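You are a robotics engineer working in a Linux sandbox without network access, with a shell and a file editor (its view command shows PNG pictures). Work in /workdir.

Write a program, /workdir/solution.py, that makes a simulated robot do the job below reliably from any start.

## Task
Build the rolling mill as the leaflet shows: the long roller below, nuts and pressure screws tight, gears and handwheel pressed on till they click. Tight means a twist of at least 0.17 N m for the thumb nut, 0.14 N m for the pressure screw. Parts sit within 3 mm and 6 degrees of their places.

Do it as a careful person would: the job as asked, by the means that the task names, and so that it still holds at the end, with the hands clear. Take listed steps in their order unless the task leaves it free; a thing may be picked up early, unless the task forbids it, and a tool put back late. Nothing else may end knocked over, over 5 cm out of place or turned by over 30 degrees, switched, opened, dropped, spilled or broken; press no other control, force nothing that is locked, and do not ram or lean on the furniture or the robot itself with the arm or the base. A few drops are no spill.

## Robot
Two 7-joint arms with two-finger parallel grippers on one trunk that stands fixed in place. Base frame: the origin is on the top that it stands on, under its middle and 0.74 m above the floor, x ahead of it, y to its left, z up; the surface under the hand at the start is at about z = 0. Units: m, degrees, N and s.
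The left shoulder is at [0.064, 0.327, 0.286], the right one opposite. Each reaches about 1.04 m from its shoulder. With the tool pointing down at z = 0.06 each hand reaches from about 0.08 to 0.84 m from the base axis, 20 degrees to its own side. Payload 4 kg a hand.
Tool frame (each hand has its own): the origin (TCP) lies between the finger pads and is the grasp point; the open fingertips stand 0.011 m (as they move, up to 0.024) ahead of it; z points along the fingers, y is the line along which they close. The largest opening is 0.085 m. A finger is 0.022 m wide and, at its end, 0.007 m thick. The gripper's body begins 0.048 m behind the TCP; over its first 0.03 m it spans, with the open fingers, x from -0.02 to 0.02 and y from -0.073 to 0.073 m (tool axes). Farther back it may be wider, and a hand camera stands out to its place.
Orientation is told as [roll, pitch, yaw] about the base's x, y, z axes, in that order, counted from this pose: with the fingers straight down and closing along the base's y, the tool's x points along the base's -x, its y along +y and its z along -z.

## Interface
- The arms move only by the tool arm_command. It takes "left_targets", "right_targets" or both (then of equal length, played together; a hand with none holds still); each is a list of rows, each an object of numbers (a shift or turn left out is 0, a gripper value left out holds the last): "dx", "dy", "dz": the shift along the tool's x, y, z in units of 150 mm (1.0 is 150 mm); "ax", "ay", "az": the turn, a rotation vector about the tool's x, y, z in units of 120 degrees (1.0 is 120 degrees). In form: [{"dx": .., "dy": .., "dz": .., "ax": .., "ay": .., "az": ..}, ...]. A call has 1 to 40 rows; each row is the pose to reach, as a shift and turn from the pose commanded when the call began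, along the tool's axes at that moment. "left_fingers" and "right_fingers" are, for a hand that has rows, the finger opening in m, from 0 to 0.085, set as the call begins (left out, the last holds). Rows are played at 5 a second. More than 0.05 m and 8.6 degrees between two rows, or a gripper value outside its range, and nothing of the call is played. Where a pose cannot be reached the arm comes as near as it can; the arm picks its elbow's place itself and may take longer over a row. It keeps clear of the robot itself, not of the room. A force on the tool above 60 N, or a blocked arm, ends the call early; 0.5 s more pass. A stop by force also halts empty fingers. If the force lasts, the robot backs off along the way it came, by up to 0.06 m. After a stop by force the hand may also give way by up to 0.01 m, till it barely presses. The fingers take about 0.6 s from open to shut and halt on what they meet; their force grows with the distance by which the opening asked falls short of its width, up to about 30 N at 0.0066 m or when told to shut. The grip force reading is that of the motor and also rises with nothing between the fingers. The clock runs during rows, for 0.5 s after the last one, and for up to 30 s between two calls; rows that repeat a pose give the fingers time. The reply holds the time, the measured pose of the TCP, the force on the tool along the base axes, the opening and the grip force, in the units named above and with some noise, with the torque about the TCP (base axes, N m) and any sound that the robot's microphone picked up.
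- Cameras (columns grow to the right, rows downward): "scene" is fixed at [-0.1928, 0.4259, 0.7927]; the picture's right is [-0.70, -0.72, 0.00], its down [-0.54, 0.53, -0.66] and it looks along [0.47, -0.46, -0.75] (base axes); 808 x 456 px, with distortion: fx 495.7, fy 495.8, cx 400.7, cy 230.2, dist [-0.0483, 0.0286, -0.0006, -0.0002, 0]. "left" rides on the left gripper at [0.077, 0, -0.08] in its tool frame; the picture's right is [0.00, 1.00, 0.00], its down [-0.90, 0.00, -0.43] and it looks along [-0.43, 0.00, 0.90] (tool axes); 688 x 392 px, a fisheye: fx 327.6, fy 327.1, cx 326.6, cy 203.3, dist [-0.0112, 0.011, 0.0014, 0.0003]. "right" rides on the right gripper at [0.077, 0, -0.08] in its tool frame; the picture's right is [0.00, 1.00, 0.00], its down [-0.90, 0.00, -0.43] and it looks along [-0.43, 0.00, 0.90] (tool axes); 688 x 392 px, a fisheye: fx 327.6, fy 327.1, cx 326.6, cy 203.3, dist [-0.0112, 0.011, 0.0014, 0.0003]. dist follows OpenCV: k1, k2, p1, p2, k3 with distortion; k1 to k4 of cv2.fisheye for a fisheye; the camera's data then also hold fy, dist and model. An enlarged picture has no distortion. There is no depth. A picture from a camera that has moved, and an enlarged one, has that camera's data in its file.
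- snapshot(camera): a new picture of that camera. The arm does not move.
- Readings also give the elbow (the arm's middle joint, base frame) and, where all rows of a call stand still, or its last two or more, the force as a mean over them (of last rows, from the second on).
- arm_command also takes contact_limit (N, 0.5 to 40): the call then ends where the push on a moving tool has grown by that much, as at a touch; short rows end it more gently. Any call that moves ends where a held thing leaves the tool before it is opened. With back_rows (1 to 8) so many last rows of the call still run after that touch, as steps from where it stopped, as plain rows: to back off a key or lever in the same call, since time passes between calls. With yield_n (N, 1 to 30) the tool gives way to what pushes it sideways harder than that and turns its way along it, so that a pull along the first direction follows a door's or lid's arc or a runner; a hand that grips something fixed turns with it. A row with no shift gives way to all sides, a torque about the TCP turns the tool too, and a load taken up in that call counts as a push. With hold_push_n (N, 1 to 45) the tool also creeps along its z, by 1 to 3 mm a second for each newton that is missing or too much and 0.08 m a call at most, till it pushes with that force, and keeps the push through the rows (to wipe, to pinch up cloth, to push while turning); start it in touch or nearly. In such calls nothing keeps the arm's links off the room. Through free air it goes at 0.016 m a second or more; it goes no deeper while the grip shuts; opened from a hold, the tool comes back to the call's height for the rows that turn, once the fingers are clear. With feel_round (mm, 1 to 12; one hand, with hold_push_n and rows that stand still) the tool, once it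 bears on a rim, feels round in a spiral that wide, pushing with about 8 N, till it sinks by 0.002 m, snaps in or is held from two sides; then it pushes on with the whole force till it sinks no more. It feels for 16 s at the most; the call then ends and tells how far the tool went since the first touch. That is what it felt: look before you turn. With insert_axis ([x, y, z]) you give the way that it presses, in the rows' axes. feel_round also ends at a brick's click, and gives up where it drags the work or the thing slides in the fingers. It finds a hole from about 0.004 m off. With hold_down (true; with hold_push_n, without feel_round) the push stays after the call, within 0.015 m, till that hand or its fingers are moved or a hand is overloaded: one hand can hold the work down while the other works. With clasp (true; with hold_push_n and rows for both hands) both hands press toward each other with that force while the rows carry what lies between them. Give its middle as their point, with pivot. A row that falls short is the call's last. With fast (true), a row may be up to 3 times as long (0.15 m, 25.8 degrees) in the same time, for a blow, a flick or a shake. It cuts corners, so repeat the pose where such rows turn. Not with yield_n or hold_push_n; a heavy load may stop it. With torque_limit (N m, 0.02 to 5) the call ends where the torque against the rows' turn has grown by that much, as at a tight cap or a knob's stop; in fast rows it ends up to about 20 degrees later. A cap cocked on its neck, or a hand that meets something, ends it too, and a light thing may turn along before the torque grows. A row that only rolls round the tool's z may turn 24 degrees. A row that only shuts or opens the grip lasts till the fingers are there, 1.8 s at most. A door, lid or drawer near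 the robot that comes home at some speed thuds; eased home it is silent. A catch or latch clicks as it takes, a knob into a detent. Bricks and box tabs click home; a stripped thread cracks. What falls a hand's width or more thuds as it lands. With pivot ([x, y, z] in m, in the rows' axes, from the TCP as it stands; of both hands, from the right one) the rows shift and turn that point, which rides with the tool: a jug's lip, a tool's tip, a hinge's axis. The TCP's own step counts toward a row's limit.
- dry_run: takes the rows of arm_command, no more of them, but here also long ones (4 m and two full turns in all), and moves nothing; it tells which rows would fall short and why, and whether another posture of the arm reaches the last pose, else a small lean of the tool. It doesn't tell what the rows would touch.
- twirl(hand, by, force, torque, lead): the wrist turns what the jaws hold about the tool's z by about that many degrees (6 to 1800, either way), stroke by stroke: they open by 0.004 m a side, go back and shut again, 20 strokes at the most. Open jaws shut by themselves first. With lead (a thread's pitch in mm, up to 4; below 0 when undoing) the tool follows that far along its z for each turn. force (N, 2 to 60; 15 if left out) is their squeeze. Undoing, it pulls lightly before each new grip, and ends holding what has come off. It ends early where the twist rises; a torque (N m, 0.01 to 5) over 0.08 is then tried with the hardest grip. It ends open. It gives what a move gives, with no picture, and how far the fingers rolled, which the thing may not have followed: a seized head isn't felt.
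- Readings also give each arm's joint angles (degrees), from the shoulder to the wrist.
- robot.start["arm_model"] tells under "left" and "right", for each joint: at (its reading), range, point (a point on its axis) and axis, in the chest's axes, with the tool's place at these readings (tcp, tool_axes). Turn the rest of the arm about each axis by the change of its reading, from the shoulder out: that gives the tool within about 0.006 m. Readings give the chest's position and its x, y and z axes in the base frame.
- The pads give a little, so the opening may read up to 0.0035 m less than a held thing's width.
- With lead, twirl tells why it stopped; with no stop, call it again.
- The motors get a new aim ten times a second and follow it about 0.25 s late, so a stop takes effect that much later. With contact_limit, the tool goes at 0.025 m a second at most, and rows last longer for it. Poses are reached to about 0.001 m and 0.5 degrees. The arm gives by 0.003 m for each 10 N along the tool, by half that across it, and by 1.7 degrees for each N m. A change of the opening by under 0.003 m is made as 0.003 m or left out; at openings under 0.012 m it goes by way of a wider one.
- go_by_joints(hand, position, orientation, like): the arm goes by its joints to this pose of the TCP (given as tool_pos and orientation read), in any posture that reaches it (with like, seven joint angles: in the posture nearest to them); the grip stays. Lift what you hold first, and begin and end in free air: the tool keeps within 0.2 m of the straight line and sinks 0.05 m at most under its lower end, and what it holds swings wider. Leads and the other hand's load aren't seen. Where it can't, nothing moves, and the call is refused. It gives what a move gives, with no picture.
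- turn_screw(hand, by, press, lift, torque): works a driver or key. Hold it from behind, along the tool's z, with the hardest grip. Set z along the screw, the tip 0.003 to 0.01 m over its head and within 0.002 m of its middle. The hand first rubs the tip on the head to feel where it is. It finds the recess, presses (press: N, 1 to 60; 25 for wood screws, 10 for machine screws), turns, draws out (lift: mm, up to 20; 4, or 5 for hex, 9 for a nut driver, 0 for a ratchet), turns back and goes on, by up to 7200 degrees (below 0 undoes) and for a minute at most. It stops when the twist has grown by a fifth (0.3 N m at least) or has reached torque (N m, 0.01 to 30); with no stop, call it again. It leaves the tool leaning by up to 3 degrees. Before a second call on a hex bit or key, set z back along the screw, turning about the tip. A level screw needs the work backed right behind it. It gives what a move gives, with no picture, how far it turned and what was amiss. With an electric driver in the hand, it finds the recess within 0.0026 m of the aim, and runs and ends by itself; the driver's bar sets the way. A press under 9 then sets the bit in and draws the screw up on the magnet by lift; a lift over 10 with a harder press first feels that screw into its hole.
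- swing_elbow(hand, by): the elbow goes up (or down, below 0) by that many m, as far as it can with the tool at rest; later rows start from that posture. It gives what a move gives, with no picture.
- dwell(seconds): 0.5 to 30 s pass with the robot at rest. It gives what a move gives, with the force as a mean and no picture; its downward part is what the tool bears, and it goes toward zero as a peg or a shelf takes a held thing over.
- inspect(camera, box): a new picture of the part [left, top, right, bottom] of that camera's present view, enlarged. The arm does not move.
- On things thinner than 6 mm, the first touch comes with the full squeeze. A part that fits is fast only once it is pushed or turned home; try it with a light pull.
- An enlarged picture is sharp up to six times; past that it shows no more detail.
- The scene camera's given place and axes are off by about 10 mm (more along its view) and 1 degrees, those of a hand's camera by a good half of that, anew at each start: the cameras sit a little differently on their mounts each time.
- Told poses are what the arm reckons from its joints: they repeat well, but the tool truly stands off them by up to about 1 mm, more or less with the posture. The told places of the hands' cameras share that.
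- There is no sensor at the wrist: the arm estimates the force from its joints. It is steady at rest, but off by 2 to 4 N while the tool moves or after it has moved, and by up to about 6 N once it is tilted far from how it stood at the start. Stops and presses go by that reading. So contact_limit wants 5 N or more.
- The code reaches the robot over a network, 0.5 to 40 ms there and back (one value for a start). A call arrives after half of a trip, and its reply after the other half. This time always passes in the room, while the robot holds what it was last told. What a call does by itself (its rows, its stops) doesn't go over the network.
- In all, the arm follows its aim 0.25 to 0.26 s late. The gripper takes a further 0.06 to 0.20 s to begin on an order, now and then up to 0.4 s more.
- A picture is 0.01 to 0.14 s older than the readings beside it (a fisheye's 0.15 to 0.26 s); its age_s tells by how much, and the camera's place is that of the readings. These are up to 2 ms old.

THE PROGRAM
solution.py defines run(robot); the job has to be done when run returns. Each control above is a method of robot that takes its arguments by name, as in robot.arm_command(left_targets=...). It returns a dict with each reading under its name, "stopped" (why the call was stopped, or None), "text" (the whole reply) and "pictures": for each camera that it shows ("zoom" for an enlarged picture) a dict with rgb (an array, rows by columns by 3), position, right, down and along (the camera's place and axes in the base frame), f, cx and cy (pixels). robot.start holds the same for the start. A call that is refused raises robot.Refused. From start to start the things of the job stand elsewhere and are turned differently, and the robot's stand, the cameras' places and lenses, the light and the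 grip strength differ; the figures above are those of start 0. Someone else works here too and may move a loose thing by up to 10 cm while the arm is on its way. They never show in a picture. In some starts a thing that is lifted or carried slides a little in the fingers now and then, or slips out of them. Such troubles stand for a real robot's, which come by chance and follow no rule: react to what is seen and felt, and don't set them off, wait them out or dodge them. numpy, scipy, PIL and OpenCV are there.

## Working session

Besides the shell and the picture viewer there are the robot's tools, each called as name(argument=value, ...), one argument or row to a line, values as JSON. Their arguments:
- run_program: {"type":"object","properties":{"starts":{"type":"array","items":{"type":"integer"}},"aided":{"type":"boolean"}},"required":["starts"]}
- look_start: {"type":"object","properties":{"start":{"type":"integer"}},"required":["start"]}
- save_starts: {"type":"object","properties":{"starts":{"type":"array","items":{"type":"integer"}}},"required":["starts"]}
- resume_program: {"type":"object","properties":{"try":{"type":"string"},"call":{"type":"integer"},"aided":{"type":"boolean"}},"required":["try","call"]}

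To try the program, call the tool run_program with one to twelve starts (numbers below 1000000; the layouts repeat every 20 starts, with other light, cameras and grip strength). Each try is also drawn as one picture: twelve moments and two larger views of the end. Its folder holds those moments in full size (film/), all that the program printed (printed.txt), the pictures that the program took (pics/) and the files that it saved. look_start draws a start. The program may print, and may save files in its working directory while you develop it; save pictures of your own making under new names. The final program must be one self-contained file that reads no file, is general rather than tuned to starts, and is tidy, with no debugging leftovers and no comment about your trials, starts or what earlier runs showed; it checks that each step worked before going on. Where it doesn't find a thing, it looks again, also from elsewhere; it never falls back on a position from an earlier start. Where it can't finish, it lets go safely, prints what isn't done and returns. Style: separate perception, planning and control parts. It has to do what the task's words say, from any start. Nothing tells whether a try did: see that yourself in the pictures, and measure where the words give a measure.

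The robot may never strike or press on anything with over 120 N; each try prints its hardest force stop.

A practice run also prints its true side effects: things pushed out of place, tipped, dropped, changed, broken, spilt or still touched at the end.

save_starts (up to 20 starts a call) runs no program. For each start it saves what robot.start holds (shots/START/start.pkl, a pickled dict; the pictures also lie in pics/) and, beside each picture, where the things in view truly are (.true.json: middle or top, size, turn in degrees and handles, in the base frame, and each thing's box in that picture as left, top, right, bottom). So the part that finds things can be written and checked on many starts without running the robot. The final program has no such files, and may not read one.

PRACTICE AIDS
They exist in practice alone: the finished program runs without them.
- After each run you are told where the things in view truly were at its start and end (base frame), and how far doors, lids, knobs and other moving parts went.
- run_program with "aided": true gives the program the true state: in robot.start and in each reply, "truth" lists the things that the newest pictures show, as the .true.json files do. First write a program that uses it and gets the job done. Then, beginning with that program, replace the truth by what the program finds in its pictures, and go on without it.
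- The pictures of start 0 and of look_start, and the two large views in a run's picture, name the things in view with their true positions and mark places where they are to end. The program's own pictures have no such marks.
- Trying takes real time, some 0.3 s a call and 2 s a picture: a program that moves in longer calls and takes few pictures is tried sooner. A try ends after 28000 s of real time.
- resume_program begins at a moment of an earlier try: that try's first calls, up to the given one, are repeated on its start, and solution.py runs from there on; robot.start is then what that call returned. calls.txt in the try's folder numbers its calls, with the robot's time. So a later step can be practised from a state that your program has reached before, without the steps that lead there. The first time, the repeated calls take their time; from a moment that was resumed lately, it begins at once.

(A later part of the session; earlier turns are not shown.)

```bash
cd /workdir; cat src/f_grasping.py src/g_control.py
```

```text
# ======================================================================================
# Planning: how to take a part so that it can be put where it goes
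# ======================================================================================

FINGER_ROOM = 7.5
STEEPEST_LEAN = 62.0
CLEARANCES = (0.8, -0.3)
HOVER = 55.0


@dataclass(frozen=True, eq=False)
class Grip:
    """The tool's pose in the axes of a part that is so wide between the pads."""
    pose: np.ndarray
    width: float
    cost: float = 0.0

    @property
    def is_axial(self):
        return angle_between(self.pose[:3, 2], -Z) < 4 and np.linalg.norm(self.pose[:2, 3]) < 1.5


def grips_by(pinch, shape):
    """The grips of that family; those cost less in which the pads cover more of the part."""
    tip, square, skin = fingertip(pinch.width), np.roll(pinch.across, 1), shape.skin(1.5)
    faces = skin[np.abs(np.abs(skin @ pinch.across) - pinch.width / 2) < 0.8]
    options = []
    for angle, side, bite, sidestep in itertools.product(range(0, 360, 15), BOTH, pinch.bites, pinch.sidesteps):
        along, across = apply(turn(pinch.across, angle), square), side * pinch.across
        pose = pose_of(np.c_[np.cross(across, along), across, along], pinch.middle) @ shift(sidestep, 0, bite - tip)
        fingers, knuckles, _ = (part.distance(apply(inverse(pose), skin)).min()
                                for part in gripper_parts(round(pinch.width)))
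        if fingers > -0.6 and knuckles > 2:
            x, _, z = apply(inverse(pose), faces).T
            options.append((pose, np.sum((np.abs(x) < 11.1) & (z < tip)), pinch.cost + abs(sidestep) / 10))
    most = max(covered for _, covered, _ in options)
    return [Grip(pose, pinch.width, cost + 4 * (1 - covered / most))
            for pose, covered, cost in options if covered > 0.3 * most]


@lru_cache(maxsize=None)
def grips_of(kind):
    return [grip for pinch in kind.pinches for grip in grips_by(pinch, kind.shape)]


@dataclass(frozen=True, eq=False)
class Stance:
    """A grip on a part that is in its seat, or so far out of it as the drop says."""
    seat: Seat
    pose: np.ndarray
    drop: float
    grip: Grip
    cost: float

    @property
    def tool(self):
        return self.seat.out(self.pose, self.drop) @ self.grip.pose


def room_at(arm, seat, tool, drop, width, bodies, margin):
    """The least room that the hand has on its way in and out; it isn't sought below the margin."""
    least = 3.0
    for distance in np.arange(0, seat.clear - drop + 7, 7):
        for opening in (width + FINGER_ROOM, width)[:1 + (distance < 20)]:
            least = hand_clearance(arm, seat.out(tool, distance), opening, bodies, least)
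            if least < margin:
                return least
    return least if np.isfinite(arm.strain([seat.out(tool, seat.clear - drop + 20)])[0]) else -np.inf


class Stances:
    """The ways in which an arm can hold a part in one of some seats, clear of the bodies by the
    margin. They are checked closely only when asked for."""

    def __init__(self, arm, seats, bodies, margin):
        self.arm, self.grips, self.bodies, self.margin = arm, grips_of(seats[0].kind), bodies, margin
        self.options = [(seat, seat.pose @ symmetry, drop) for seat in seats
                        for symmetry in seat.kind.symmetries for drop in seat.drops]
        poses = np.array([seat.out(pose, drop) for seat, pose, drop in self.options])
        self.tools = tools = poses[None] @ np.array([grip.pose for grip in self.grips])[:, None]
        lean, tip_over = np.degrees(np.arccos(np.clip(-tools[..., 2, 2], -1, 1))), np.abs(tools[..., 2, 1])
        axial, widths = np.array([(grip.is_axial, grip.width) for grip in self.grips]).T[..., None]
        usable = (lean < STEEPEST_LEAN) & (tip_over < 0.7) & ((axial > 0) | (seats[0].torque == 0))
        self.costs = np.full(lean.shape, np.inf)
        for width in np.unique(widths):
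            some = usable & (widths == width)
            if some.any():
                self.costs[some] = self.rough_costs(tools[some], width)
        self.costs += (lean / 30) ** 2 + 3 * tip_over + np.array([drop for _, _, drop in self.options]) / 4

    def rough_costs(self, tools, width):
        """The arm's strain, or infinity where a corner of the gripper is plainly in something."""
        fingers, knuckles, _ = gripper_parts(round(width + FINGER_ROOM))
        corners = np.concatenate([fingers.corners[fingers.corners[:, 2] > 0], knuckles.corners[-20:]])
        points = corners @ tools[:, :3, :3].transpose(0, 2, 1) + tools[:, None, :3, 3]
        least = distances(points.reshape(-1, 3), self.bodies + [TABLE], 1).reshape(len(tools), -1).min(axis=1)
        return np.where(least >= self.margin, self.arm.strain(tools), np.inf)

    def shun(self, tools):
        """Makes the stances dearer in which the tool stands much like one of these."""
        for tool in tools:
            self.costs += 3 * (np.sum((self.tools - tool)[..., :3, :] ** 2 / (0.1, 0.1, 0.1, 400), axis=(2, 3)) < 1)

    def best(self, index, limit):
        """The cheapest stance with that grip, if there is one below the limit."""
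        grip, best = self.grips[index], None
        for k in np.argsort(self.costs[index])[:20]:
            if self.costs[index, k] >= limit:
                break
            seat, pose, drop = self.options[k]
            least = room_at(self.arm, seat, self.tools[index, k], drop, grip.width, self.bodies, self.margin)
            cost = self.costs[index, k] + 3 - least
            if least >= self.margin and cost < limit:
                best, limit = Stance(seat, pose, drop, grip, cost), cost
        return best


@dataclass(frozen=True, eq=False)
class Transfer:
    arm: Arm
    part: Body
    taking: Stance
    putting: Stance

    @property
    def cost(self):
        return self.taking.grip.cost + self.taking.cost + self.putting.cost


def free_spots(near, radius, bodies, surroundings, count=2):
    """Level places with much room around and above them, not far from the given one."""
    spots = np.array([(x, y, 0.0) for x in range(-260, 81, 20) for y in range(-300, 301, 20)])
    spots[:, 2] = ground_under(spots)
    ring = np.array([apply(turn(Z, angle), (radius + 8) * X) for angle in range(0, 360, 45)])
    spots = spots[np.all(ground_under(spots[:, None] + ring) == spots[:, 2:], axis=1)]
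    room = np.minimum(distances(spots + 10 * Z, [body for body in bodies if body is not BOARD], 200) - radius,
                      distances(spots + 150 * Z, surroundings, 200) - 90)
    costs = np.where(room > 12, np.linalg.norm(spots - near, axis=1) / 10 - np.minimum(room, 55), np.inf)
    chosen = []
    for k in np.argsort(costs)[:np.isfinite(costs).sum()]:
        if len(chosen) < count and all(np.linalg.norm(spots[k] - spot) > 70 for spot in chosen):
            chosen.append(spots[k])
    return chosen


def turn_needed(kind, up, goal):
    """How far a part that has this direction of its own on top must be tipped to fit the goal."""
    return min(angle_between(symmetry[:3, :3] @ up, goal[2, :3]) for symmetry in kind.symmetries)


def can_be_tipped(arm, pose, goal, bodies):
    """Whether the hand has room to lean over a part from the side that is to come on top."""
    x, y, z = pose[:3, :3] @ goal[2, :3]
    leaning = shift(*pose[:3, 3] + 35 * Z) @ turn(Z, np.degrees(np.arctan2(y, x))) @ turn(Y, 45)
    tools = [leaning @ turn(Z, spin) @ STRAIGHT_DOWN for spin in (0, 180)]
    return abs(z) > 0.9 or any(arm.strain([tool])[0] < 1 and hand_clearance(arm, tool, 40, bodies, 10) >= 10
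                               for tool in tools)


def resting_seats(arm, part, goal, bodies):
    """Groups of seats in which to put the part down; those come first in which it lies most as
    the goal pose has it."""
    kind = part.kind
    cups = [cup for cup in CUPS if clearance(apply(cup.pose, 25 * Z)[None], bodies + [part], 5) >= 5]
    if kind is SCREW and cups:
        yield [Seat("cup", kind, moved(cup.pose, 28.6 * Z), 32, 17.2, (1, 5)) for cup in cups]
    spots = free_spots(part.place, kind.shape.radius, bodies, arm.surroundings())
    for rest in sorted(kind.rests[:1] if kind is SCREW else kind.rests, key=lambda up: turn_needed(kind, up, goal)):
        height = -np.min(kind.shape.corners @ rest)
        yaws = [0] if kind.is_round and abs(rest[2]) == 1 else range(0, 360, 45)
        poses = [shift(*spot + height * Z) @ turn(Z, yaw) @ turn_onto(rest, Z) for spot in spots for yaw in yaws]
        yield [Seat("free place", kind, pose, 40, drops=(1, 4)) for pose in poses if can_be_tipped(arm, pose, goal, bodies)]


class Planner:
    """Chooses the next transfer. The arms come with what it costs to call on each; the shunned
    poses of the tool have led to trouble before."""

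    def __init__(self, scene, arms, shunned, margin):
        self.scene, self.arms, self.shunned, self.margin = scene, arms, shunned, margin

    def best_transfer(self, arm, part, seats, limit):
        """The cheapest way below the limit for the arm to bring the part to one of the seats."""
        lying = Seat("old place", part.kind, part.kind.spun_upright(part.pose), HOVER)
        taking, putting = (Stances(arm, some, self.scene.bodies(but=part), self.margin) for some in ([lying], seats))
        for stances in (taking, putting):
            stances.shun(self.shunned)
        grip_costs, least_putting = np.array([grip.cost for grip in taking.grips]), putting.costs.min(axis=1)
        bounds, best = grip_costs + least_putting + taking.costs.min(axis=1), None
        for k in np.argsort(bounds):
            if bounds[k] >= limit:
                break
            take = taking.best(k, limit - grip_costs[k] - least_putting[k])
            put = take and putting.best(k, limit - grip_costs[k] - take.cost)
            if put:
                best = Transfer(arm, part, take, put)
                limit = best.cost
        return best

    def cheapest(self, choices):
        best, limit = None, np.inf
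        for part, arm, seats in choices:
            transfer = seats and self.best_transfer(arm, part, seats, limit - self.arms[arm])
            if transfer:
                best, limit = transfer, transfer.cost + self.arms[arm]
        return best

    def put_downs(self, part, goal, ranks):
        groups = zip(*(resting_seats(arm, part, goal, self.scene.bodies(but=part)) for arm in self.arms))
        for seats in itertools.islice(groups, *ranks):
            yield self.cheapest(zip(itertools.repeat(part), self.arms, seats))

    def transfers(self, seat):
        """What would help to fill the seat, the best first: to bring a part there, to put a part
        down better, or to take away what hems it in."""
        parts = sorted((part for part in self.scene.loose if part.kind is seat.kind),
                       key=lambda part: turn_needed(seat.kind, part.pose[2, :3], seat.pose))
        yield self.cheapest(itertools.product(parts, self.arms, [[seat]]))
        for ranks, part in itertools.product(((0, 1), (1, 3)), parts):
            yield from self.put_downs(part, seat.pose, ranks)
            gaps = {other: other.distance(part.place) for other in self.scene.loose if other is not part}
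            for other in sorted((other for other in gaps if gaps[other] < 45), key=gaps.get):
                yield from self.put_downs(other, other.pose, ranks)


def next_transfer(scene, arms, shunned, seat):
    """The next transfer for the seat, with room to spare if it can be had; or None."""
    planners = (Planner(scene, arms, shunned, margin) for margin in CLEARANCES)
    return next((transfer for planner in planners for transfer in planner.transfers(seat) if transfer), None)


# ======================================================================================
# Control: one hand
# ======================================================================================

TOUCH = 6.0


class Trouble(Exception):
    """A step did not go as planned."""


class Refusal(Trouble):
    """The robot would not take a call."""


class Link:
    """The robot and its newest readings."""

    def __init__(self, robot):
        self.robot, self.readings = robot, dict(robot.start)

    def call(self, control, **arguments):
        try:
            reply = getattr(self.robot, control)(**arguments)
        except self.robot.Refused as refusal:
            raise Refusal(f"{control} was refused: {refusal}") from refusal
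        self.readings.update(reply)
        return reply


class Hand:
    """Moves one hand in the bench's axes and takes its pictures."""

    def __init__(self, link, side):
        self.link, self.side, self.arm = link, side, Arm(link.robot.start, side)
        self.lens = link.robot.start["pictures"][side]
        self.camera = inverse(self.told_pose) @ camera_pose(self.lens)
        self.commanded, self.grip_width = self.told_pose, WIDE_OPEN

    def reading(self, name):
        return np.asarray(self.link.readings[f"{self.side}_{name}"], float)

    @property
    def told_pose(self):
        rotation = Rotation.from_euler("xyz", self.reading("orientation"), degrees=True).as_matrix()
        return pose_of(rotation @ STRAIGHT_DOWN[:3, :3], 1000 * self.reading("tool_pos"))

    @property
    def pose(self):
        return self.arm.told_axes(self.told_pose) @ self.told_pose

    @property
    def opening(self):
        return 1000 * float(self.reading("opening"))

    @property
    def is_holding(self):
        return abs(self.opening - self.grip_width + 1) < 3.5

    def as_told(self, pose):
        return inverse(self.arm.told_axes(inverse(self.arm.base) @ pose)) @ pose

    def move(self, control, goal, **arguments):
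        """Makes a call that moves this hand. The goal is the told pose at which it is to end, or
        None if the robot feels its own way."""
        reply = self.link.call(control, **arguments)
        arrived = goal is not None and not reply["stopped"] and gap_between(self.told_pose, goal)[0] < 6
        self.commanded = goal if arrived else self.told_pose
        if "left the tool" in (reply["stopped"] or ""):
            raise Trouble("the part has slipped from the fingers")
        return reply

    def command(self, poses, **options):
        """Plays told poses as the rows of one call."""
        steps = [inverse(self.commanded) @ pose for pose in poses]
        numbers = [np.r_[step[:3, 3] / 150, rotation_vector(step[:3, :3]) / 120].tolist() for step in steps]
        rows = [dict(zip(("dx", "dy", "dz", "ax", "ay", "az"), row)) for row in numbers]
        return self.move("arm_command", None if "hold_push_n" in options else poses[-1],
                         **{f"{self.side}_targets": rows}, **options)

    def follow(self, poses, **options):
        """Goes through the poses; false if it was stopped on the way."""
        batches = (poses[k:k + 24] for k in range(0, len(poses), 24))
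        return not any(self.command([self.as_told(pose) for pose in batch], **options)["stopped"] for batch in batches)

    def slide(self, goal, step=25, **options):
        """Goes straight to the goal, by rows no longer than step; false if it was stopped."""
        start = self.arm.told_axes(self.commanded) @ self.commanded
        distance, angle = gap_between(start, goal)
        count = int(max(distance / step, angle / 5)) + 1
        return self.follow([blend(start, goal, (k + 1) / count) for k in range(count)], **options)

    def ease(self, goal, step):
        """Goes gently towards the goal; gives how far short of it the tool has met something."""
        for _ in range(4):
            before = self.pose
            if self.slide(goal, step, contact_limit=TOUCH) or gap_between(before, self.pose)[0] < 2:
                break
            step = min(step, 1.5)
        return gap_between(self.pose, goal)[0]

    def press(self, direction, force, feel=None):
        """Pushes that way, feeling around so far for a hole; tells whether something clicked."""
        axis = (direction @ self.pose[:3, :3]).tolist()
        options = dict(feel_round=feel) if feel else {}
        return "click" in self.command([self.commanded] * 5, hold_push_n=force, insert_axis=axis, **options)["text"]

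    def twirl(self, degrees, torque, lead):
        return self.move("twirl", None, hand=self.side, by=degrees, force=25, torque=torque, lead=lead)

    def set_opening(self, opening):
        self.command([self.commanded] * 4, **{f"{self.side}_fingers": min(opening, WIDE_OPEN) / 1000})

    def open_for(self, width):
        self.grip_width = width
        self.release()

    def grip(self):
        """Shuts on what the fingers were opened for; tells whether it is there."""
        self.set_opening(self.grip_width - 9)
        return self.is_holding

    def release(self):
        self.set_opening(self.grip_width + FINGER_ROOM)

    def go_by_joints(self, goal):
        """Goes to the goal with all joints turning evenly; false if it was stopped."""
        told = self.as_told(goal)
        orientation = Rotation.from_matrix(told[:3, :3] @ STRAIGHT_DOWN[:3, :3]).as_euler("xyz", degrees=True)
        try:
            return not self.move("go_by_joints", told, hand=self.side, position=(told[:3, 3] / 1000).tolist(),
                                 orientation=orientation.tolist(),
                                 like=(self.arm.angles([goal])[0] * self.arm.signs).tolist())["stopped"]
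        except Refusal:
            return self.follow(self.arm.between(self.pose, goal))

    def can_travel(self, goal, bodies):
        return find_route(self.arm, self.pose, goal, self.opening, bodies) is not None

    def travel(self, goal, bodies, load=None):
        route = find_route(self.arm, self.pose, goal, self.opening, bodies, load)
        if route is None:
            raise Trouble(f"the {self.side} arm has no free way")
        if not all(map(self.go_by_joints, route)) or max(gap_between(self.pose, goal)) > 5:
            raise Trouble(f"the {self.side} arm was stopped on its way")

    def pixel_of(self, point):
        """Where the point lies in the camera's plain fisheye picture."""
        x, y, z = apply(inverse(self.pose @ self.camera @ self.arm.mount), point)
        angle = np.arctan2(np.hypot(x, y), z)
        bent = angle * np.polyval([*self.lens["dist"][::-1], 1], angle ** 2)
        return np.array([self.lens["cx"], self.lens["cy"]]) + self.lens["f"] * bent * unit(np.array([x, y]))

    def look(self, point, radius):
        """A view of what lies within the radius of the point, once the hand has come to rest."""
        self.command([self.commanded])
        distance = np.linalg.norm(point - apply(self.pose, CAMERA_PLACE))
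        size = np.array(self.lens["rgb"].shape[1::-1])
        half = np.clip(self.lens["f"] * np.arctan(radius / distance), 45, 260)
        middle = np.clip(self.pixel_of(point), 20, size - 20)
        box = np.r_[np.maximum(middle - half, 0), np.minimum(middle + half, size)]
        picture = self.link.call("inspect", camera=self.side, box=box.astype(int).tolist())["pictures"]["zoom"]
        return View(picture, self.arm, self.told_pose, self.opening)
```

```bash
cd /workdir; cat src/h_job.py dev/spy.py dev/build.py dev/lg.sh dev/ed.py dev/st.py dev/t7.py
```

```text
# ======================================================================================
# Control: the job
# ======================================================================================

class Job:
    def __init__(self, robot):
        self.link, self.scene = Link(robot), Scene()
        self.hands = self.left, self.right = Hand(self.link, "left"), Hand(self.link, "right")
        self.hand, self.shunned = self.left, []
        self.load = self.way_out = self.lost_near = None

    def call_on(self, hand):
        """Makes room for this hand to work."""
        if hand is not self.hand:
            self.hand.travel(self.hand.arm.parked(), self.scene.bodies())
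            self.hand = hand

    def look_from(self, sight, target, distance, radius, near=None):
        """The views, one or none, that the working hand gets of the target about along the sight."""
        hand, bodies = self.hand, self.scene.bodies()
        goal = best_viewpoint(hand.arm, hand.pose if near is None else near, target, distance, sight, bodies)
        if goal is None or not hand.can_travel(goal, bodies):
            return []
        hand.travel(goal, bodies)
        return [hand.look(target, radius)]

    def find_bench(self):
        for hand in (self.right, self.left):
            hand.go_by_joints(hand.arm.parked())
        ahead = np.array([300.0, 0, 0])
        self.left.go_by_joints(viewpoint(ahead, 500, -Z, 0))
        bench, score = find_bench(self.left.look(ahead, 520))
        for hand in self.hands:
            hand.arm.base = inverse(bench)

    def calibrate(self, hand):
        self.call_on(hand)
        middle, bodies, views = POST_TOP / 2 * Z, self.scene.bodies(), []
        headings = np.repeat((0, 90, 180, 270), 2) * (1 if hand is self.left else -1)
        for heading, distance, slant in zip(headings, (250, 300, 240, 330) * 2, (5, 35, 35, 0, 0, 25, 35, 0)):
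            goal = viewpoint(middle, distance, slanted(heading, slant), heading)
            if hand.arm.strain([goal])[0] < 4 and hand_clearance(hand.arm, goal, WIDE_OPEN, bodies, 15) >= 15:
                if hand.can_travel(goal, bodies):
                    hand.travel(goal, bodies)
                    views.append(hand.look(middle, 105))
        if calibrate(hand.arm, views) < 4:
            raise Trouble(f"the {hand.side} camera does not find the mill's frame")

    def sweep(self, hand):
        """Views of this hand's half of the table, each place from two sides."""
        self.call_on(hand)
        side = 1 if hand is self.left else -1
        tiles = [np.array([x, side * y, 15.0]) for x, y in ((15, 105), (15, 315), (-165, 315), (-165, 105))]
        return [view for heading, order in ((-90 * side, tiles), (90 * side, tiles[::-1])) for tile in order
                for view in self.look_from(slanted(heading, 22), tile, 330, 150)]

    def take_in(self, views):
        self.scene.update(views, self.hand.arm.surroundings()[:1] + ROOM)

    def get_ready(self):
        self.find_bench()
        views = []
        for hand in self.hands:
            self.calibrate(hand)
            views += self.sweep(hand)
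        self.scene.loose = parts_in_holders()
        self.take_in(views)

    def look_around(self, point, distance, radius, first_heading=0):
        point = np.r_[point[:2], 20]
        return [view for heading in first_heading + np.array([0, 120, 240])
                for view in self.look_from(slanted(heading, 22), point, distance, radius)]

    def search(self, kind):
        """Looks for missing parts, first where one was lost, then everywhere till this kind is complete."""
        if self.lost_near is not None:
            self.take_in(self.look_around(self.lost_near, 330, 150))
            self.lost_near = None
        if self.scene.missing[kind]:
            self.take_in([view for hand in sorted(self.hands, key=lambda hand: hand is not self.hand)
                          for view in self.sweep(hand)])

    def take(self, transfer):
        """Looks at the part closely and picks it up."""
        hand, part, grip = self.hand, transfer.part, transfer.taking.grip
        above, radius = moved(transfer.taking.tool, HOVER * Z), part.shape.radius + 25
        hand.open_for(grip.width)
        sight = unit(part.place - apply(above, CAMERA_PLACE))
        views = self.look_from(unit(sight * (-0.3, -0.3, 1)), part.place, 190, radius, above)
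        hand.travel(above, self.scene.bodies())
        views.append(hand.look(part.place, radius))
        self.scene.loose.remove(part)
        self.lost_near, self.way_out = part.place, above
        seen = followed(part.at(transfer.taking.pose), views, self.scene.bodies())
        if seen is None:
            raise Trouble(f"the {part.kind.name} is not where it was")
        tool = seen.pose @ grip.pose
        hand.ease(moved(tool, 22 * Z), 5)
        if hand.ease(tool, 2.5) > 2:
            raise Trouble(f"the fingers met something at the {part.kind.name}")
        if not hand.grip():
            raise Trouble(f"the {part.kind.name} is not between the fingers")
        x, _, z = apply(inverse(hand.pose), seen.place) - inverse(grip.pose)[:3, 3]
        self.load = part.at(shift(x, 0, z) @ inverse(grip.pose))
        self.back_out()

    def back_out(self):
        if self.hand.ease(self.way_out, 5) > 5:
            raise Trouble(f"the {self.hand.side} hand does not come free")
        self.way_out = None

    def aim(self, stance):
        """Looks at load and mill together; gives the tool's pose that would seat the load."""
        hand, load = self.hand, self.load
        view = hand.look(apply(hand.pose, load.place), load.shape.radius + 40)
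        load, share = seen_in_hand(load, view, self.scene.bodies())
        if share < CONFIRMED:
            raise Trouble(f"the {load.kind.name} is not seen in the hand")
        self.load = load = load.at(load.kind.nearest_alike(load.pose, inverse(stance.grip.pose)))
        mill = mill_shift(view, self.scene.mounted + [load.at(view.tool @ load.pose)])
        return mill @ stance.pose @ inverse(load.pose)

    def feed(self, seat, seated, drop):
        """Feeds the load into its guide, feeling around where it catches; gives the seated pose as found."""
        hand, way = self.hand, np.array(seat.way, float)
        for _ in range(3):
            inside = seat.out(seated, max(seat.entry - 4, drop))
            if hand.ease(inside, 1) < 1.5 and hand.ease(seat.out(seated, drop), 2) < 1.5:
                return seated
            hand.press(-way, 8, feel=3)
            offset = hand.pose[:3, 3] - seated[:3, 3]
            seated = moved(seated, offset - (offset @ way) * way)
        raise Trouble(f"the {seat.name} does not go in")

    def screw_on(self, seat, seated):
        hand = self.hand
        hand.ease(seat.out(seated, seat.entry - 6), 1)
        hand.press(-Z, 8, feel=2)
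        for _ in range(4):
            reply = hand.twirl(1800, 1.4 * seat.torque, seat.lead)
            if reply["stopped"]:
                break

    def press_on(self, seat, seated):
        hand, way = self.hand, np.array(seat.way, float)
        hand.ease(seat.out(seated, seat.entry - 4), 1)
        for force in (12, 20, 30, 40):
            if hand.press(-way, force, feel=2):
                break

    def bring(self, stance):
        """Carries the load to where it is just clear of its seat."""
        gate = stance.seat.out(stance.pose @ inverse(self.load.pose), stance.seat.clear)
        self.hand.travel(gate, self.scene.bodies(), self.load)
        self.way_out = stance.seat.out(gate, 10)

    def let_go(self):
        self.lost_near = apply(self.hand.pose, self.load.place)
        self.hand.release()
        self.load = None

    def put(self, stance):
        hand, seat = self.hand, stance.seat
        self.bring(stance)
        seated = self.aim(stance)
        if seat.entry:
            hand.ease(seat.out(seated, seat.entry + 5), 4)
            seated = self.aim(stance)
        self.way_out = seat.out(seated, seat.clear + 10)
        if seat.torque:
            self.screw_on(seat, seated)
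        elif seat.clicks:
            self.press_on(seat, seated)
        elif seat.entry:
            self.feed(seat, seated, stance.drop)
        else:
            hand.ease(seat.out(seated, stance.drop), 2.5)
        self.let_go()
        self.back_out()

    def inspect(self, part):
        """The part as two views show it, or None if it isn't near its place."""
        radius = part.shape.radius + 20
        heading = np.degrees(np.arctan2(*(part.place - apply(self.hand.pose, CAMERA_PLACE))[1::-1]))
        views = [self.hand.look(part.place, radius)]
        views += self.look_from(slanted(heading + 150, 25), part.place, 230, radius)
        return followed(part, views, self.scene.bodies(but=part))

    def recover(self, transfer):
        """Gets the hand free and empty; what it still holds goes back where it came from."""
        hand = self.hand
        if self.load is None or not hand.is_holding:
            if self.load:
                self.lost_near, self.load = apply(hand.pose, self.load.place), None
            hand.release()
        if self.way_out is not None:
            self.back_out()
        if self.load:
            self.bring(transfer.taking)
            hand.ease(moved(transfer.taking.pose @ inverse(self.load.pose), Z), 2.5)
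            self.let_go()
            self.back_out()

    def carry_out(self, transfer, seat):
        """Does the transfer; tells whether that has filled the seat."""
        self.call_on(next(hand for hand in self.hands if hand.arm is transfer.arm))
        self.take(transfer)
        self.put(transfer.putting)
        part = transfer.part.at(transfer.putting.pose)
        seen = self.inspect(part)
        if transfer.putting.seat is seat:
            self.scene.mounted.append(part)
        elif seen:
            self.scene.add([seen])
        else:
            return False
        self.lost_near = None
        return transfer.putting.seat is seat

    def mount(self, seat):
        for _ in range(12):
            self.search(seat.kind)
            arms = {hand.arm: 0 if hand is self.hand else 0.5 for hand in self.hands}
            transfer = next_transfer(self.scene, arms, self.shunned, seat)
            if transfer is None:
                raise Trouble(f"there is no way to bring a {seat.kind.name}")
            try:
                if self.carry_out(transfer, seat):
                    return
            except Trouble as trouble:
                print(f"Trying again, as {trouble}.")
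                self.shunned += [transfer.taking.tool, transfer.putting.tool]
                self.recover(transfer)
        raise Trouble(f"the {seat.name} could not be mounted")


def run(robot):
    job = Job(robot)
    job.get_ready()
    for step in STEPS:
        for seat in step:
            job.mount(seat)


# ---- development harness ----
import pickle as _pk, time as _tm, base64 as _b64, traceback as _tb, sys as _sys
np.set_printoptions(precision=2, suppress=True, linewidth=200)
_log = None; _n = [0]; _job = [None]
def say(*a):
    global _log
    if _log is None: _log = open('log.txt', 'w')
    builtins.print(*a, file=_log, flush=True)
def _show(p): return f"{p[:3,3]}{rotation_vector(p[:3,:3]).round(1)}"
_KINDS = {st.kind.name: st.kind for step in STEPS for st in step}
_call = Link.call
def _spy_call(self, control, **kw):
    try: r = _call(self, control, **kw)
    except Trouble as e: say('REFUSED', e); raise
    _n[0] += 1; job = _job[0]
    side = kw.get('hand') or kw.get('camera') or ('left' if 'left_targets' in kw else 'right')
    h = job.left if side == 'left' else job.right
    if control == 'inspect' or (control == 'arm_command' and len(kw[side + '_targets']) == 1 and len(kw) == 1): return r
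    who = []; f = _sys._getframe(1)
    while f and len(who) < 3:
        if f.f_code.co_name not in ('follow', 'move', 'command', '_spy_mount', 'carry_out', 'slide', 'wrapped', '<genexpr>', '<listcomp>'): who.append(f.f_code.co_name)
        f = f.f_back
    opts = {k: (round(v, 4) if isinstance(v, float) else v) for k, v in kw.items() if not k.endswith('targets') and k not in ('hand', 'position', 'orientation', 'like', 'insert_axis')}
    extra = [l for l in r['text'].split('\n') if not l.startswith(('time_s', 'left_', 'right_', 'chest')) and 'joints allow a turn' not in l]
    say(f"  #{_n[0]} {r['time_s']:.0f}s {side[0].upper()} {'<'.join(who)} {opts or ''} at {h.pose[:3,3]} F{h.reading('ft_force').round(0)} o{h.opening:.1f}", ('STOP ' + str(r['stopped'])) if r['stopped'] else '', ' / '.join(x for x in extra if x.strip() and x != r['stopped'])[:600])
    return r
Link.call = _spy_call
def _draw(view, bodies, others, name):
    im = view.rgb[:, :, ::-1].copy()
    for b in bodies:
        o = Outline(view, b, [x for x in others if x is not b])
        for u in view.project(apply(b.pose, o.points)): cv2.circle(im, tuple(int(a) for a in u * 16), 14, (255, 255, 0), -1, cv2.LINE_AA, 4)
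    cv2.imwrite(f'v{_n[0]:04d}_{name}.jpg', im)
def _wrap(name, after):
    inner = globals()[name]
    def wrapped(*a, **k):
        t = _tm.process_time(); r = inner(*a, **k); after(r, _tm.process_time() - t, *a, **k); return r
    globals()[name] = wrapped
def _a(r, t, load, view, others):
    say('in hand', load.kind.name, 'share %.2f' % r[1], 'change', (r[0].place - load.place), rotation_vector(r[0].pose[:3, :3] @ load.pose[:3, :3].T))
    b = r[0].at(view.tool @ r[0].pose); _draw(view, [b, FRAME], others + [b], 'hand')
_wrap('seen_in_hand', _a)
_wrap('mill_shift', lambda r, t, view, others: say('mill shift', _show(r)))
def _a(r, t, body, views, others):
    say('followed', body.kind.name, len(views), None if r is None else ('%.2f' % agreement(r, views, others), r.place - body.place, rotation_vector(r.pose[:3, :3] @ body.pose[:3, :3].T)))
    if len(views) <= 2:
        for k, v in enumerate(views): _draw(v, [r or body], others, f'follow{k}')
_wrap('followed', _a)
def _a(tr, t, scene, arms, shunned, seat):
    say('PLAN', seat.name, '%.0fs' % t, None if tr is None else '-> %s c%.1f w%d lean %d/%d drop %g from %s grip %s' % (tr.putting.seat.name, tr.cost, tr.taking.grip.width, angle_between(tr.taking.tool[:3, 2], -Z), angle_between(tr.putting.tool[:3, 2], -Z), tr.putting.drop, tr.part.place.round(), inverse(tr.taking.grip.pose)[:3, 3]))
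_wrap('next_transfer', _a)
_wrap('find_bench', lambda r, t, v: say('bench', _show(r[0]), r[1]))
_wrap('calibrate', lambda r, t, arm, views: say('calibrated', r, len(views), _show(inverse(arm.base))))
_wrap('find_parts', lambda r, t, views, missing, known, h: say('found %.0fs' % t, len(views), 'views; of', {k.name: v for k, v in missing.items()}, [(b.kind.name[:7], b.place.round().tolist(), round(angle_between(b.pose[:3, 2], Z)), round(float(agreement(b, views_of(b, views, known), known)), 2)) for b in r]))
def _save(job):
    st = dict(n=_n[0], arms=[(h.arm.base, h.arm.mount, h.arm.offsets) for h in job.hands], hand=job.hand.side, cmd={h.side: h.commanded for h in job.hands}, lens=[({k: (v if k != 'rgb' else v.shape) for k, v in h.lens.items()}, h.camera) for h in job.hands],
              start={k: v for k, v in job.link.robot.start.items() if k in ('arm_model', 'chest position')},
              loose=[(b.kind.name, b.pose) for b in job.scene.loose], mounted=[(b.kind.name, b.pose) for b in job.scene.mounted])
    _pk.dump(st, open(f'state{len(st["mounted"]):02d}.pkl', 'wb')); say('CHECKPOINT', len(st['mounted']), 'call', _n[0])
_mount = Job.mount
def _spy_mount(self, seat):
    _save(self); return _mount(self, seat)
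Job.mount = _spy_mount
_init = Job.__init__
def _spy_init(self, robot):
    _job[0] = self
    if not RESUME: return _init(self, robot)
    st = _pk.loads(_b64.b64decode(RESUME)); _n[0] = st['n']
    for k, v in st['start'].items(): robot.start[k] = v
    robot.start['pictures'] = {s: {**l, 'rgb': np.zeros(l['rgb'], np.uint8)} for s, (l, _) in zip(('left', 'right'), st['lens'])}
    _init(self, robot)
    for h, a, (_, cam) in zip(self.hands, st['arms'], st['lens']): h.arm.base, h.arm.mount, h.arm.offsets = a; h.camera = cam; h.commanded = st.get('cmd', {}).get(h.side, h.told_pose)
    self.hand = self.left if st['hand'] == 'left' else self.right
    self.scene.loose = [_KINDS[n].at(p) for n, p in st['loose']]; self.scene.mounted = [_KINDS[n].at(p) for n, p in st['mounted']]
    self.get_ready = lambda: None
    self.mount = lambda seat: None if any(b.kind is seat.kind and np.linalg.norm(b.place - seat.pose[:3, 3]) < 6 for b in self.scene.mounted) else Job.mount(self, seat)
Job.__init__ = _spy_init
import builtins
def print(*a): say('PRINT', *a); builtins.print(*a)
_run = run
def run(robot):
    try: _run(robot)
    except Exception: say(_tb.format_exc())
"""build.py [--resume state.pkl] [extra files]: concatenates src (and extras) to solution.py"""
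import sys,glob,base64,pickle
a=sys.argv[1:]; res=''
if a and a[0]=='--resume':
    raw=open(a[1],'rb').read(); res=base64.b64encode(raw).decode(); print('resume at call',pickle.loads(raw)['n']); a=a[2:]
parts=[open(f).read() for f in sorted(glob.glob('/workdir/src/*.py'))]+([f'\nRESUME = {res!r}\n'] if a else [])+[open(f).read() for f in a]
open('/workdir/solution.py','w').write(''.join(parts))
#!/bin/bash
# lg.sh RUN : the log without routine moves
grep -v 'go_by_joints.*o[0-9.]* *$' /workdir/runs/$1/log.txt | grep -v 'mill shift' | sed "s/{'contact_limit': 6.0}//; s/<mount//; s/array//g; s/bearing //; s/  */ /g; s/'[a-z]*_fingers': //" | cut -c1-${2:-170}
def sub(p,a,b):
    p='/workdir/'+p; s=open(p).read(); assert s.count(a)==1,(p,a,s.count(a)); open(p,'w').write(s.replace(a,b))
def between(p,a,b,new):
    p='/workdir/'+p; s=open(p).read(); i=s.index(a); j=s.index(b,i) if b else len(s); open(p,'w').write(s[:i]+new+s[j:])
from off import *
K={st.kind.name:st.kind for step in STEPS for st in step}
def state(path):
    st=pickle.load(open(path,'rb')); A={}
    for s,a in zip(('left','right'),st['arms']):
        A[s]=Arm(ST,s); A[s].base,A[s].mount,A[s].offsets=a
    sc=Scene(); sc.loose=[K[n].at(p) for n,p in st['loose']]; sc.mounted=[K[n].at(p) for n,p in st['mounted']]
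    return sc,A
def why(arm,tool,op,bodies):
    r=[]
    for nm,skin in zip('fkr',gripper_skins(round(op))):
        for b in bodies+arm.surroundings():
            c=clearance(apply(tool,skin),[b],30)
            if c<(14,15,18)['fkr'.index(nm)] or (b.shape is arm.trunk and c<26): r.append((nm,b.kind.name if b.kind else b.place.round().tolist(),round(c,1)))
    return r, round(clearance(arm.links(arm.angles([tool])[0])[1],arm.surroundings(),200)), arm.strain([tool]).round(1), arm.angles([tool]).round()
def explain(arm,seats,kind,bodies,n=6,pick=lambda g:True):
    S=Stances(arm,seats,bodies,0.8); g=S.grips; S.costs[[not pick(x) for x in g]]=np.inf; idx=np.argsort(S.costs.ravel())[:n]
    for i in idx:
        k,o=divmod(i,S.costs.shape[1])
        if not np.isfinite(S.costs[k,o]): break
        seat,pose,drop=S.options[o]; t=seat.out(pose,drop)@g[k].pose; res='ok'
        for d in np.arange(0,seat.clear-drop+7,7):
            bad=[(op,why2(arm,seat.out(t,d),op,bodies)) for op in (g[k].width+FINGER_ROOM,g[k].width) if hand_clearance(arm,seat.out(t,d),op,bodies,3)<0.8]
            if bad: res=(d,bad[0]); break
        print('  c%.1f'%S.costs[k,o],'z',t[:3,2],'y',t[:3,1],'grip',inverse(g[k].pose)[:3,3],res)
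def why2(arm,tool,op,bodies):
    r=[]
    for nm,skin in zip('fkr',gripper_skins(round(op))):
        for b in bodies+arm.surroundings():
            c=clearance(apply(tool,skin),[b],30)
            if c<(.8,1.8,4.8)['fkr'.index(nm)] or (b.shape is arm.trunk and c<12.8): r.append((nm,b.kind.name if b.kind else ('trunk' if b.shape is arm.trunk else b.place.round().tolist()),float(round(c,1))))
    return r
from st import *
import os; LOUD=os.environ.get('LOUD')
def plan_all(sc,A):
    cur=A['right']; out=[]
    for step in STEPS:
        for seat in step:
            if any(b.kind is seat.kind and np.linalg.norm(b.place - seat.pose[:3, 3]) < 6 for b in sc.mounted): continue
            for i in range(6):
                t0=time.time(); tr=next_transfer(sc,{a:0 if a is cur else 0.5 for a in A.values()},[],seat)
                if tr is None: out.append(f'NONE {seat.name}'); break
                cur=tr.arm; sc.loose.remove(tr.part); b=tr.part.at(tr.putting.pose)
                out.append('%s%s %s c%.0f w%d l%d/%d d%g %.0fs'%(seat.name[:5],'>%s %s'%(tr.part.kind.name[:5],tr.putting.seat.name[:4]) if tr.putting.seat is not seat else '','L' if cur is A['left'] else 'R',tr.cost,tr.taking.grip.width,angle_between(tr.taking.tool[:3,2],-Z),angle_between(tr.putting.tool[:3,2],-Z),tr.putting.drop,time.time()-t0))
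                if LOUD: print(out[-1],flush=True)
                if tr.putting.seat is seat: sc.mounted.append(b); break
                sc.loose.append(b)
    return ' | '.join(out)
for s in sys.argv[1:]:
    if s.endswith('pkl'): sc,A=state(s)
    else:
        V,A=load(f'014_start{s}'); sc=Scene(); sc.add([K[n].at(p) for n,p in pickle.load(open(f'/tmp/loose{s}.pkl','rb'))])
    print(s,plan_all(sc,A),flush=True)
```

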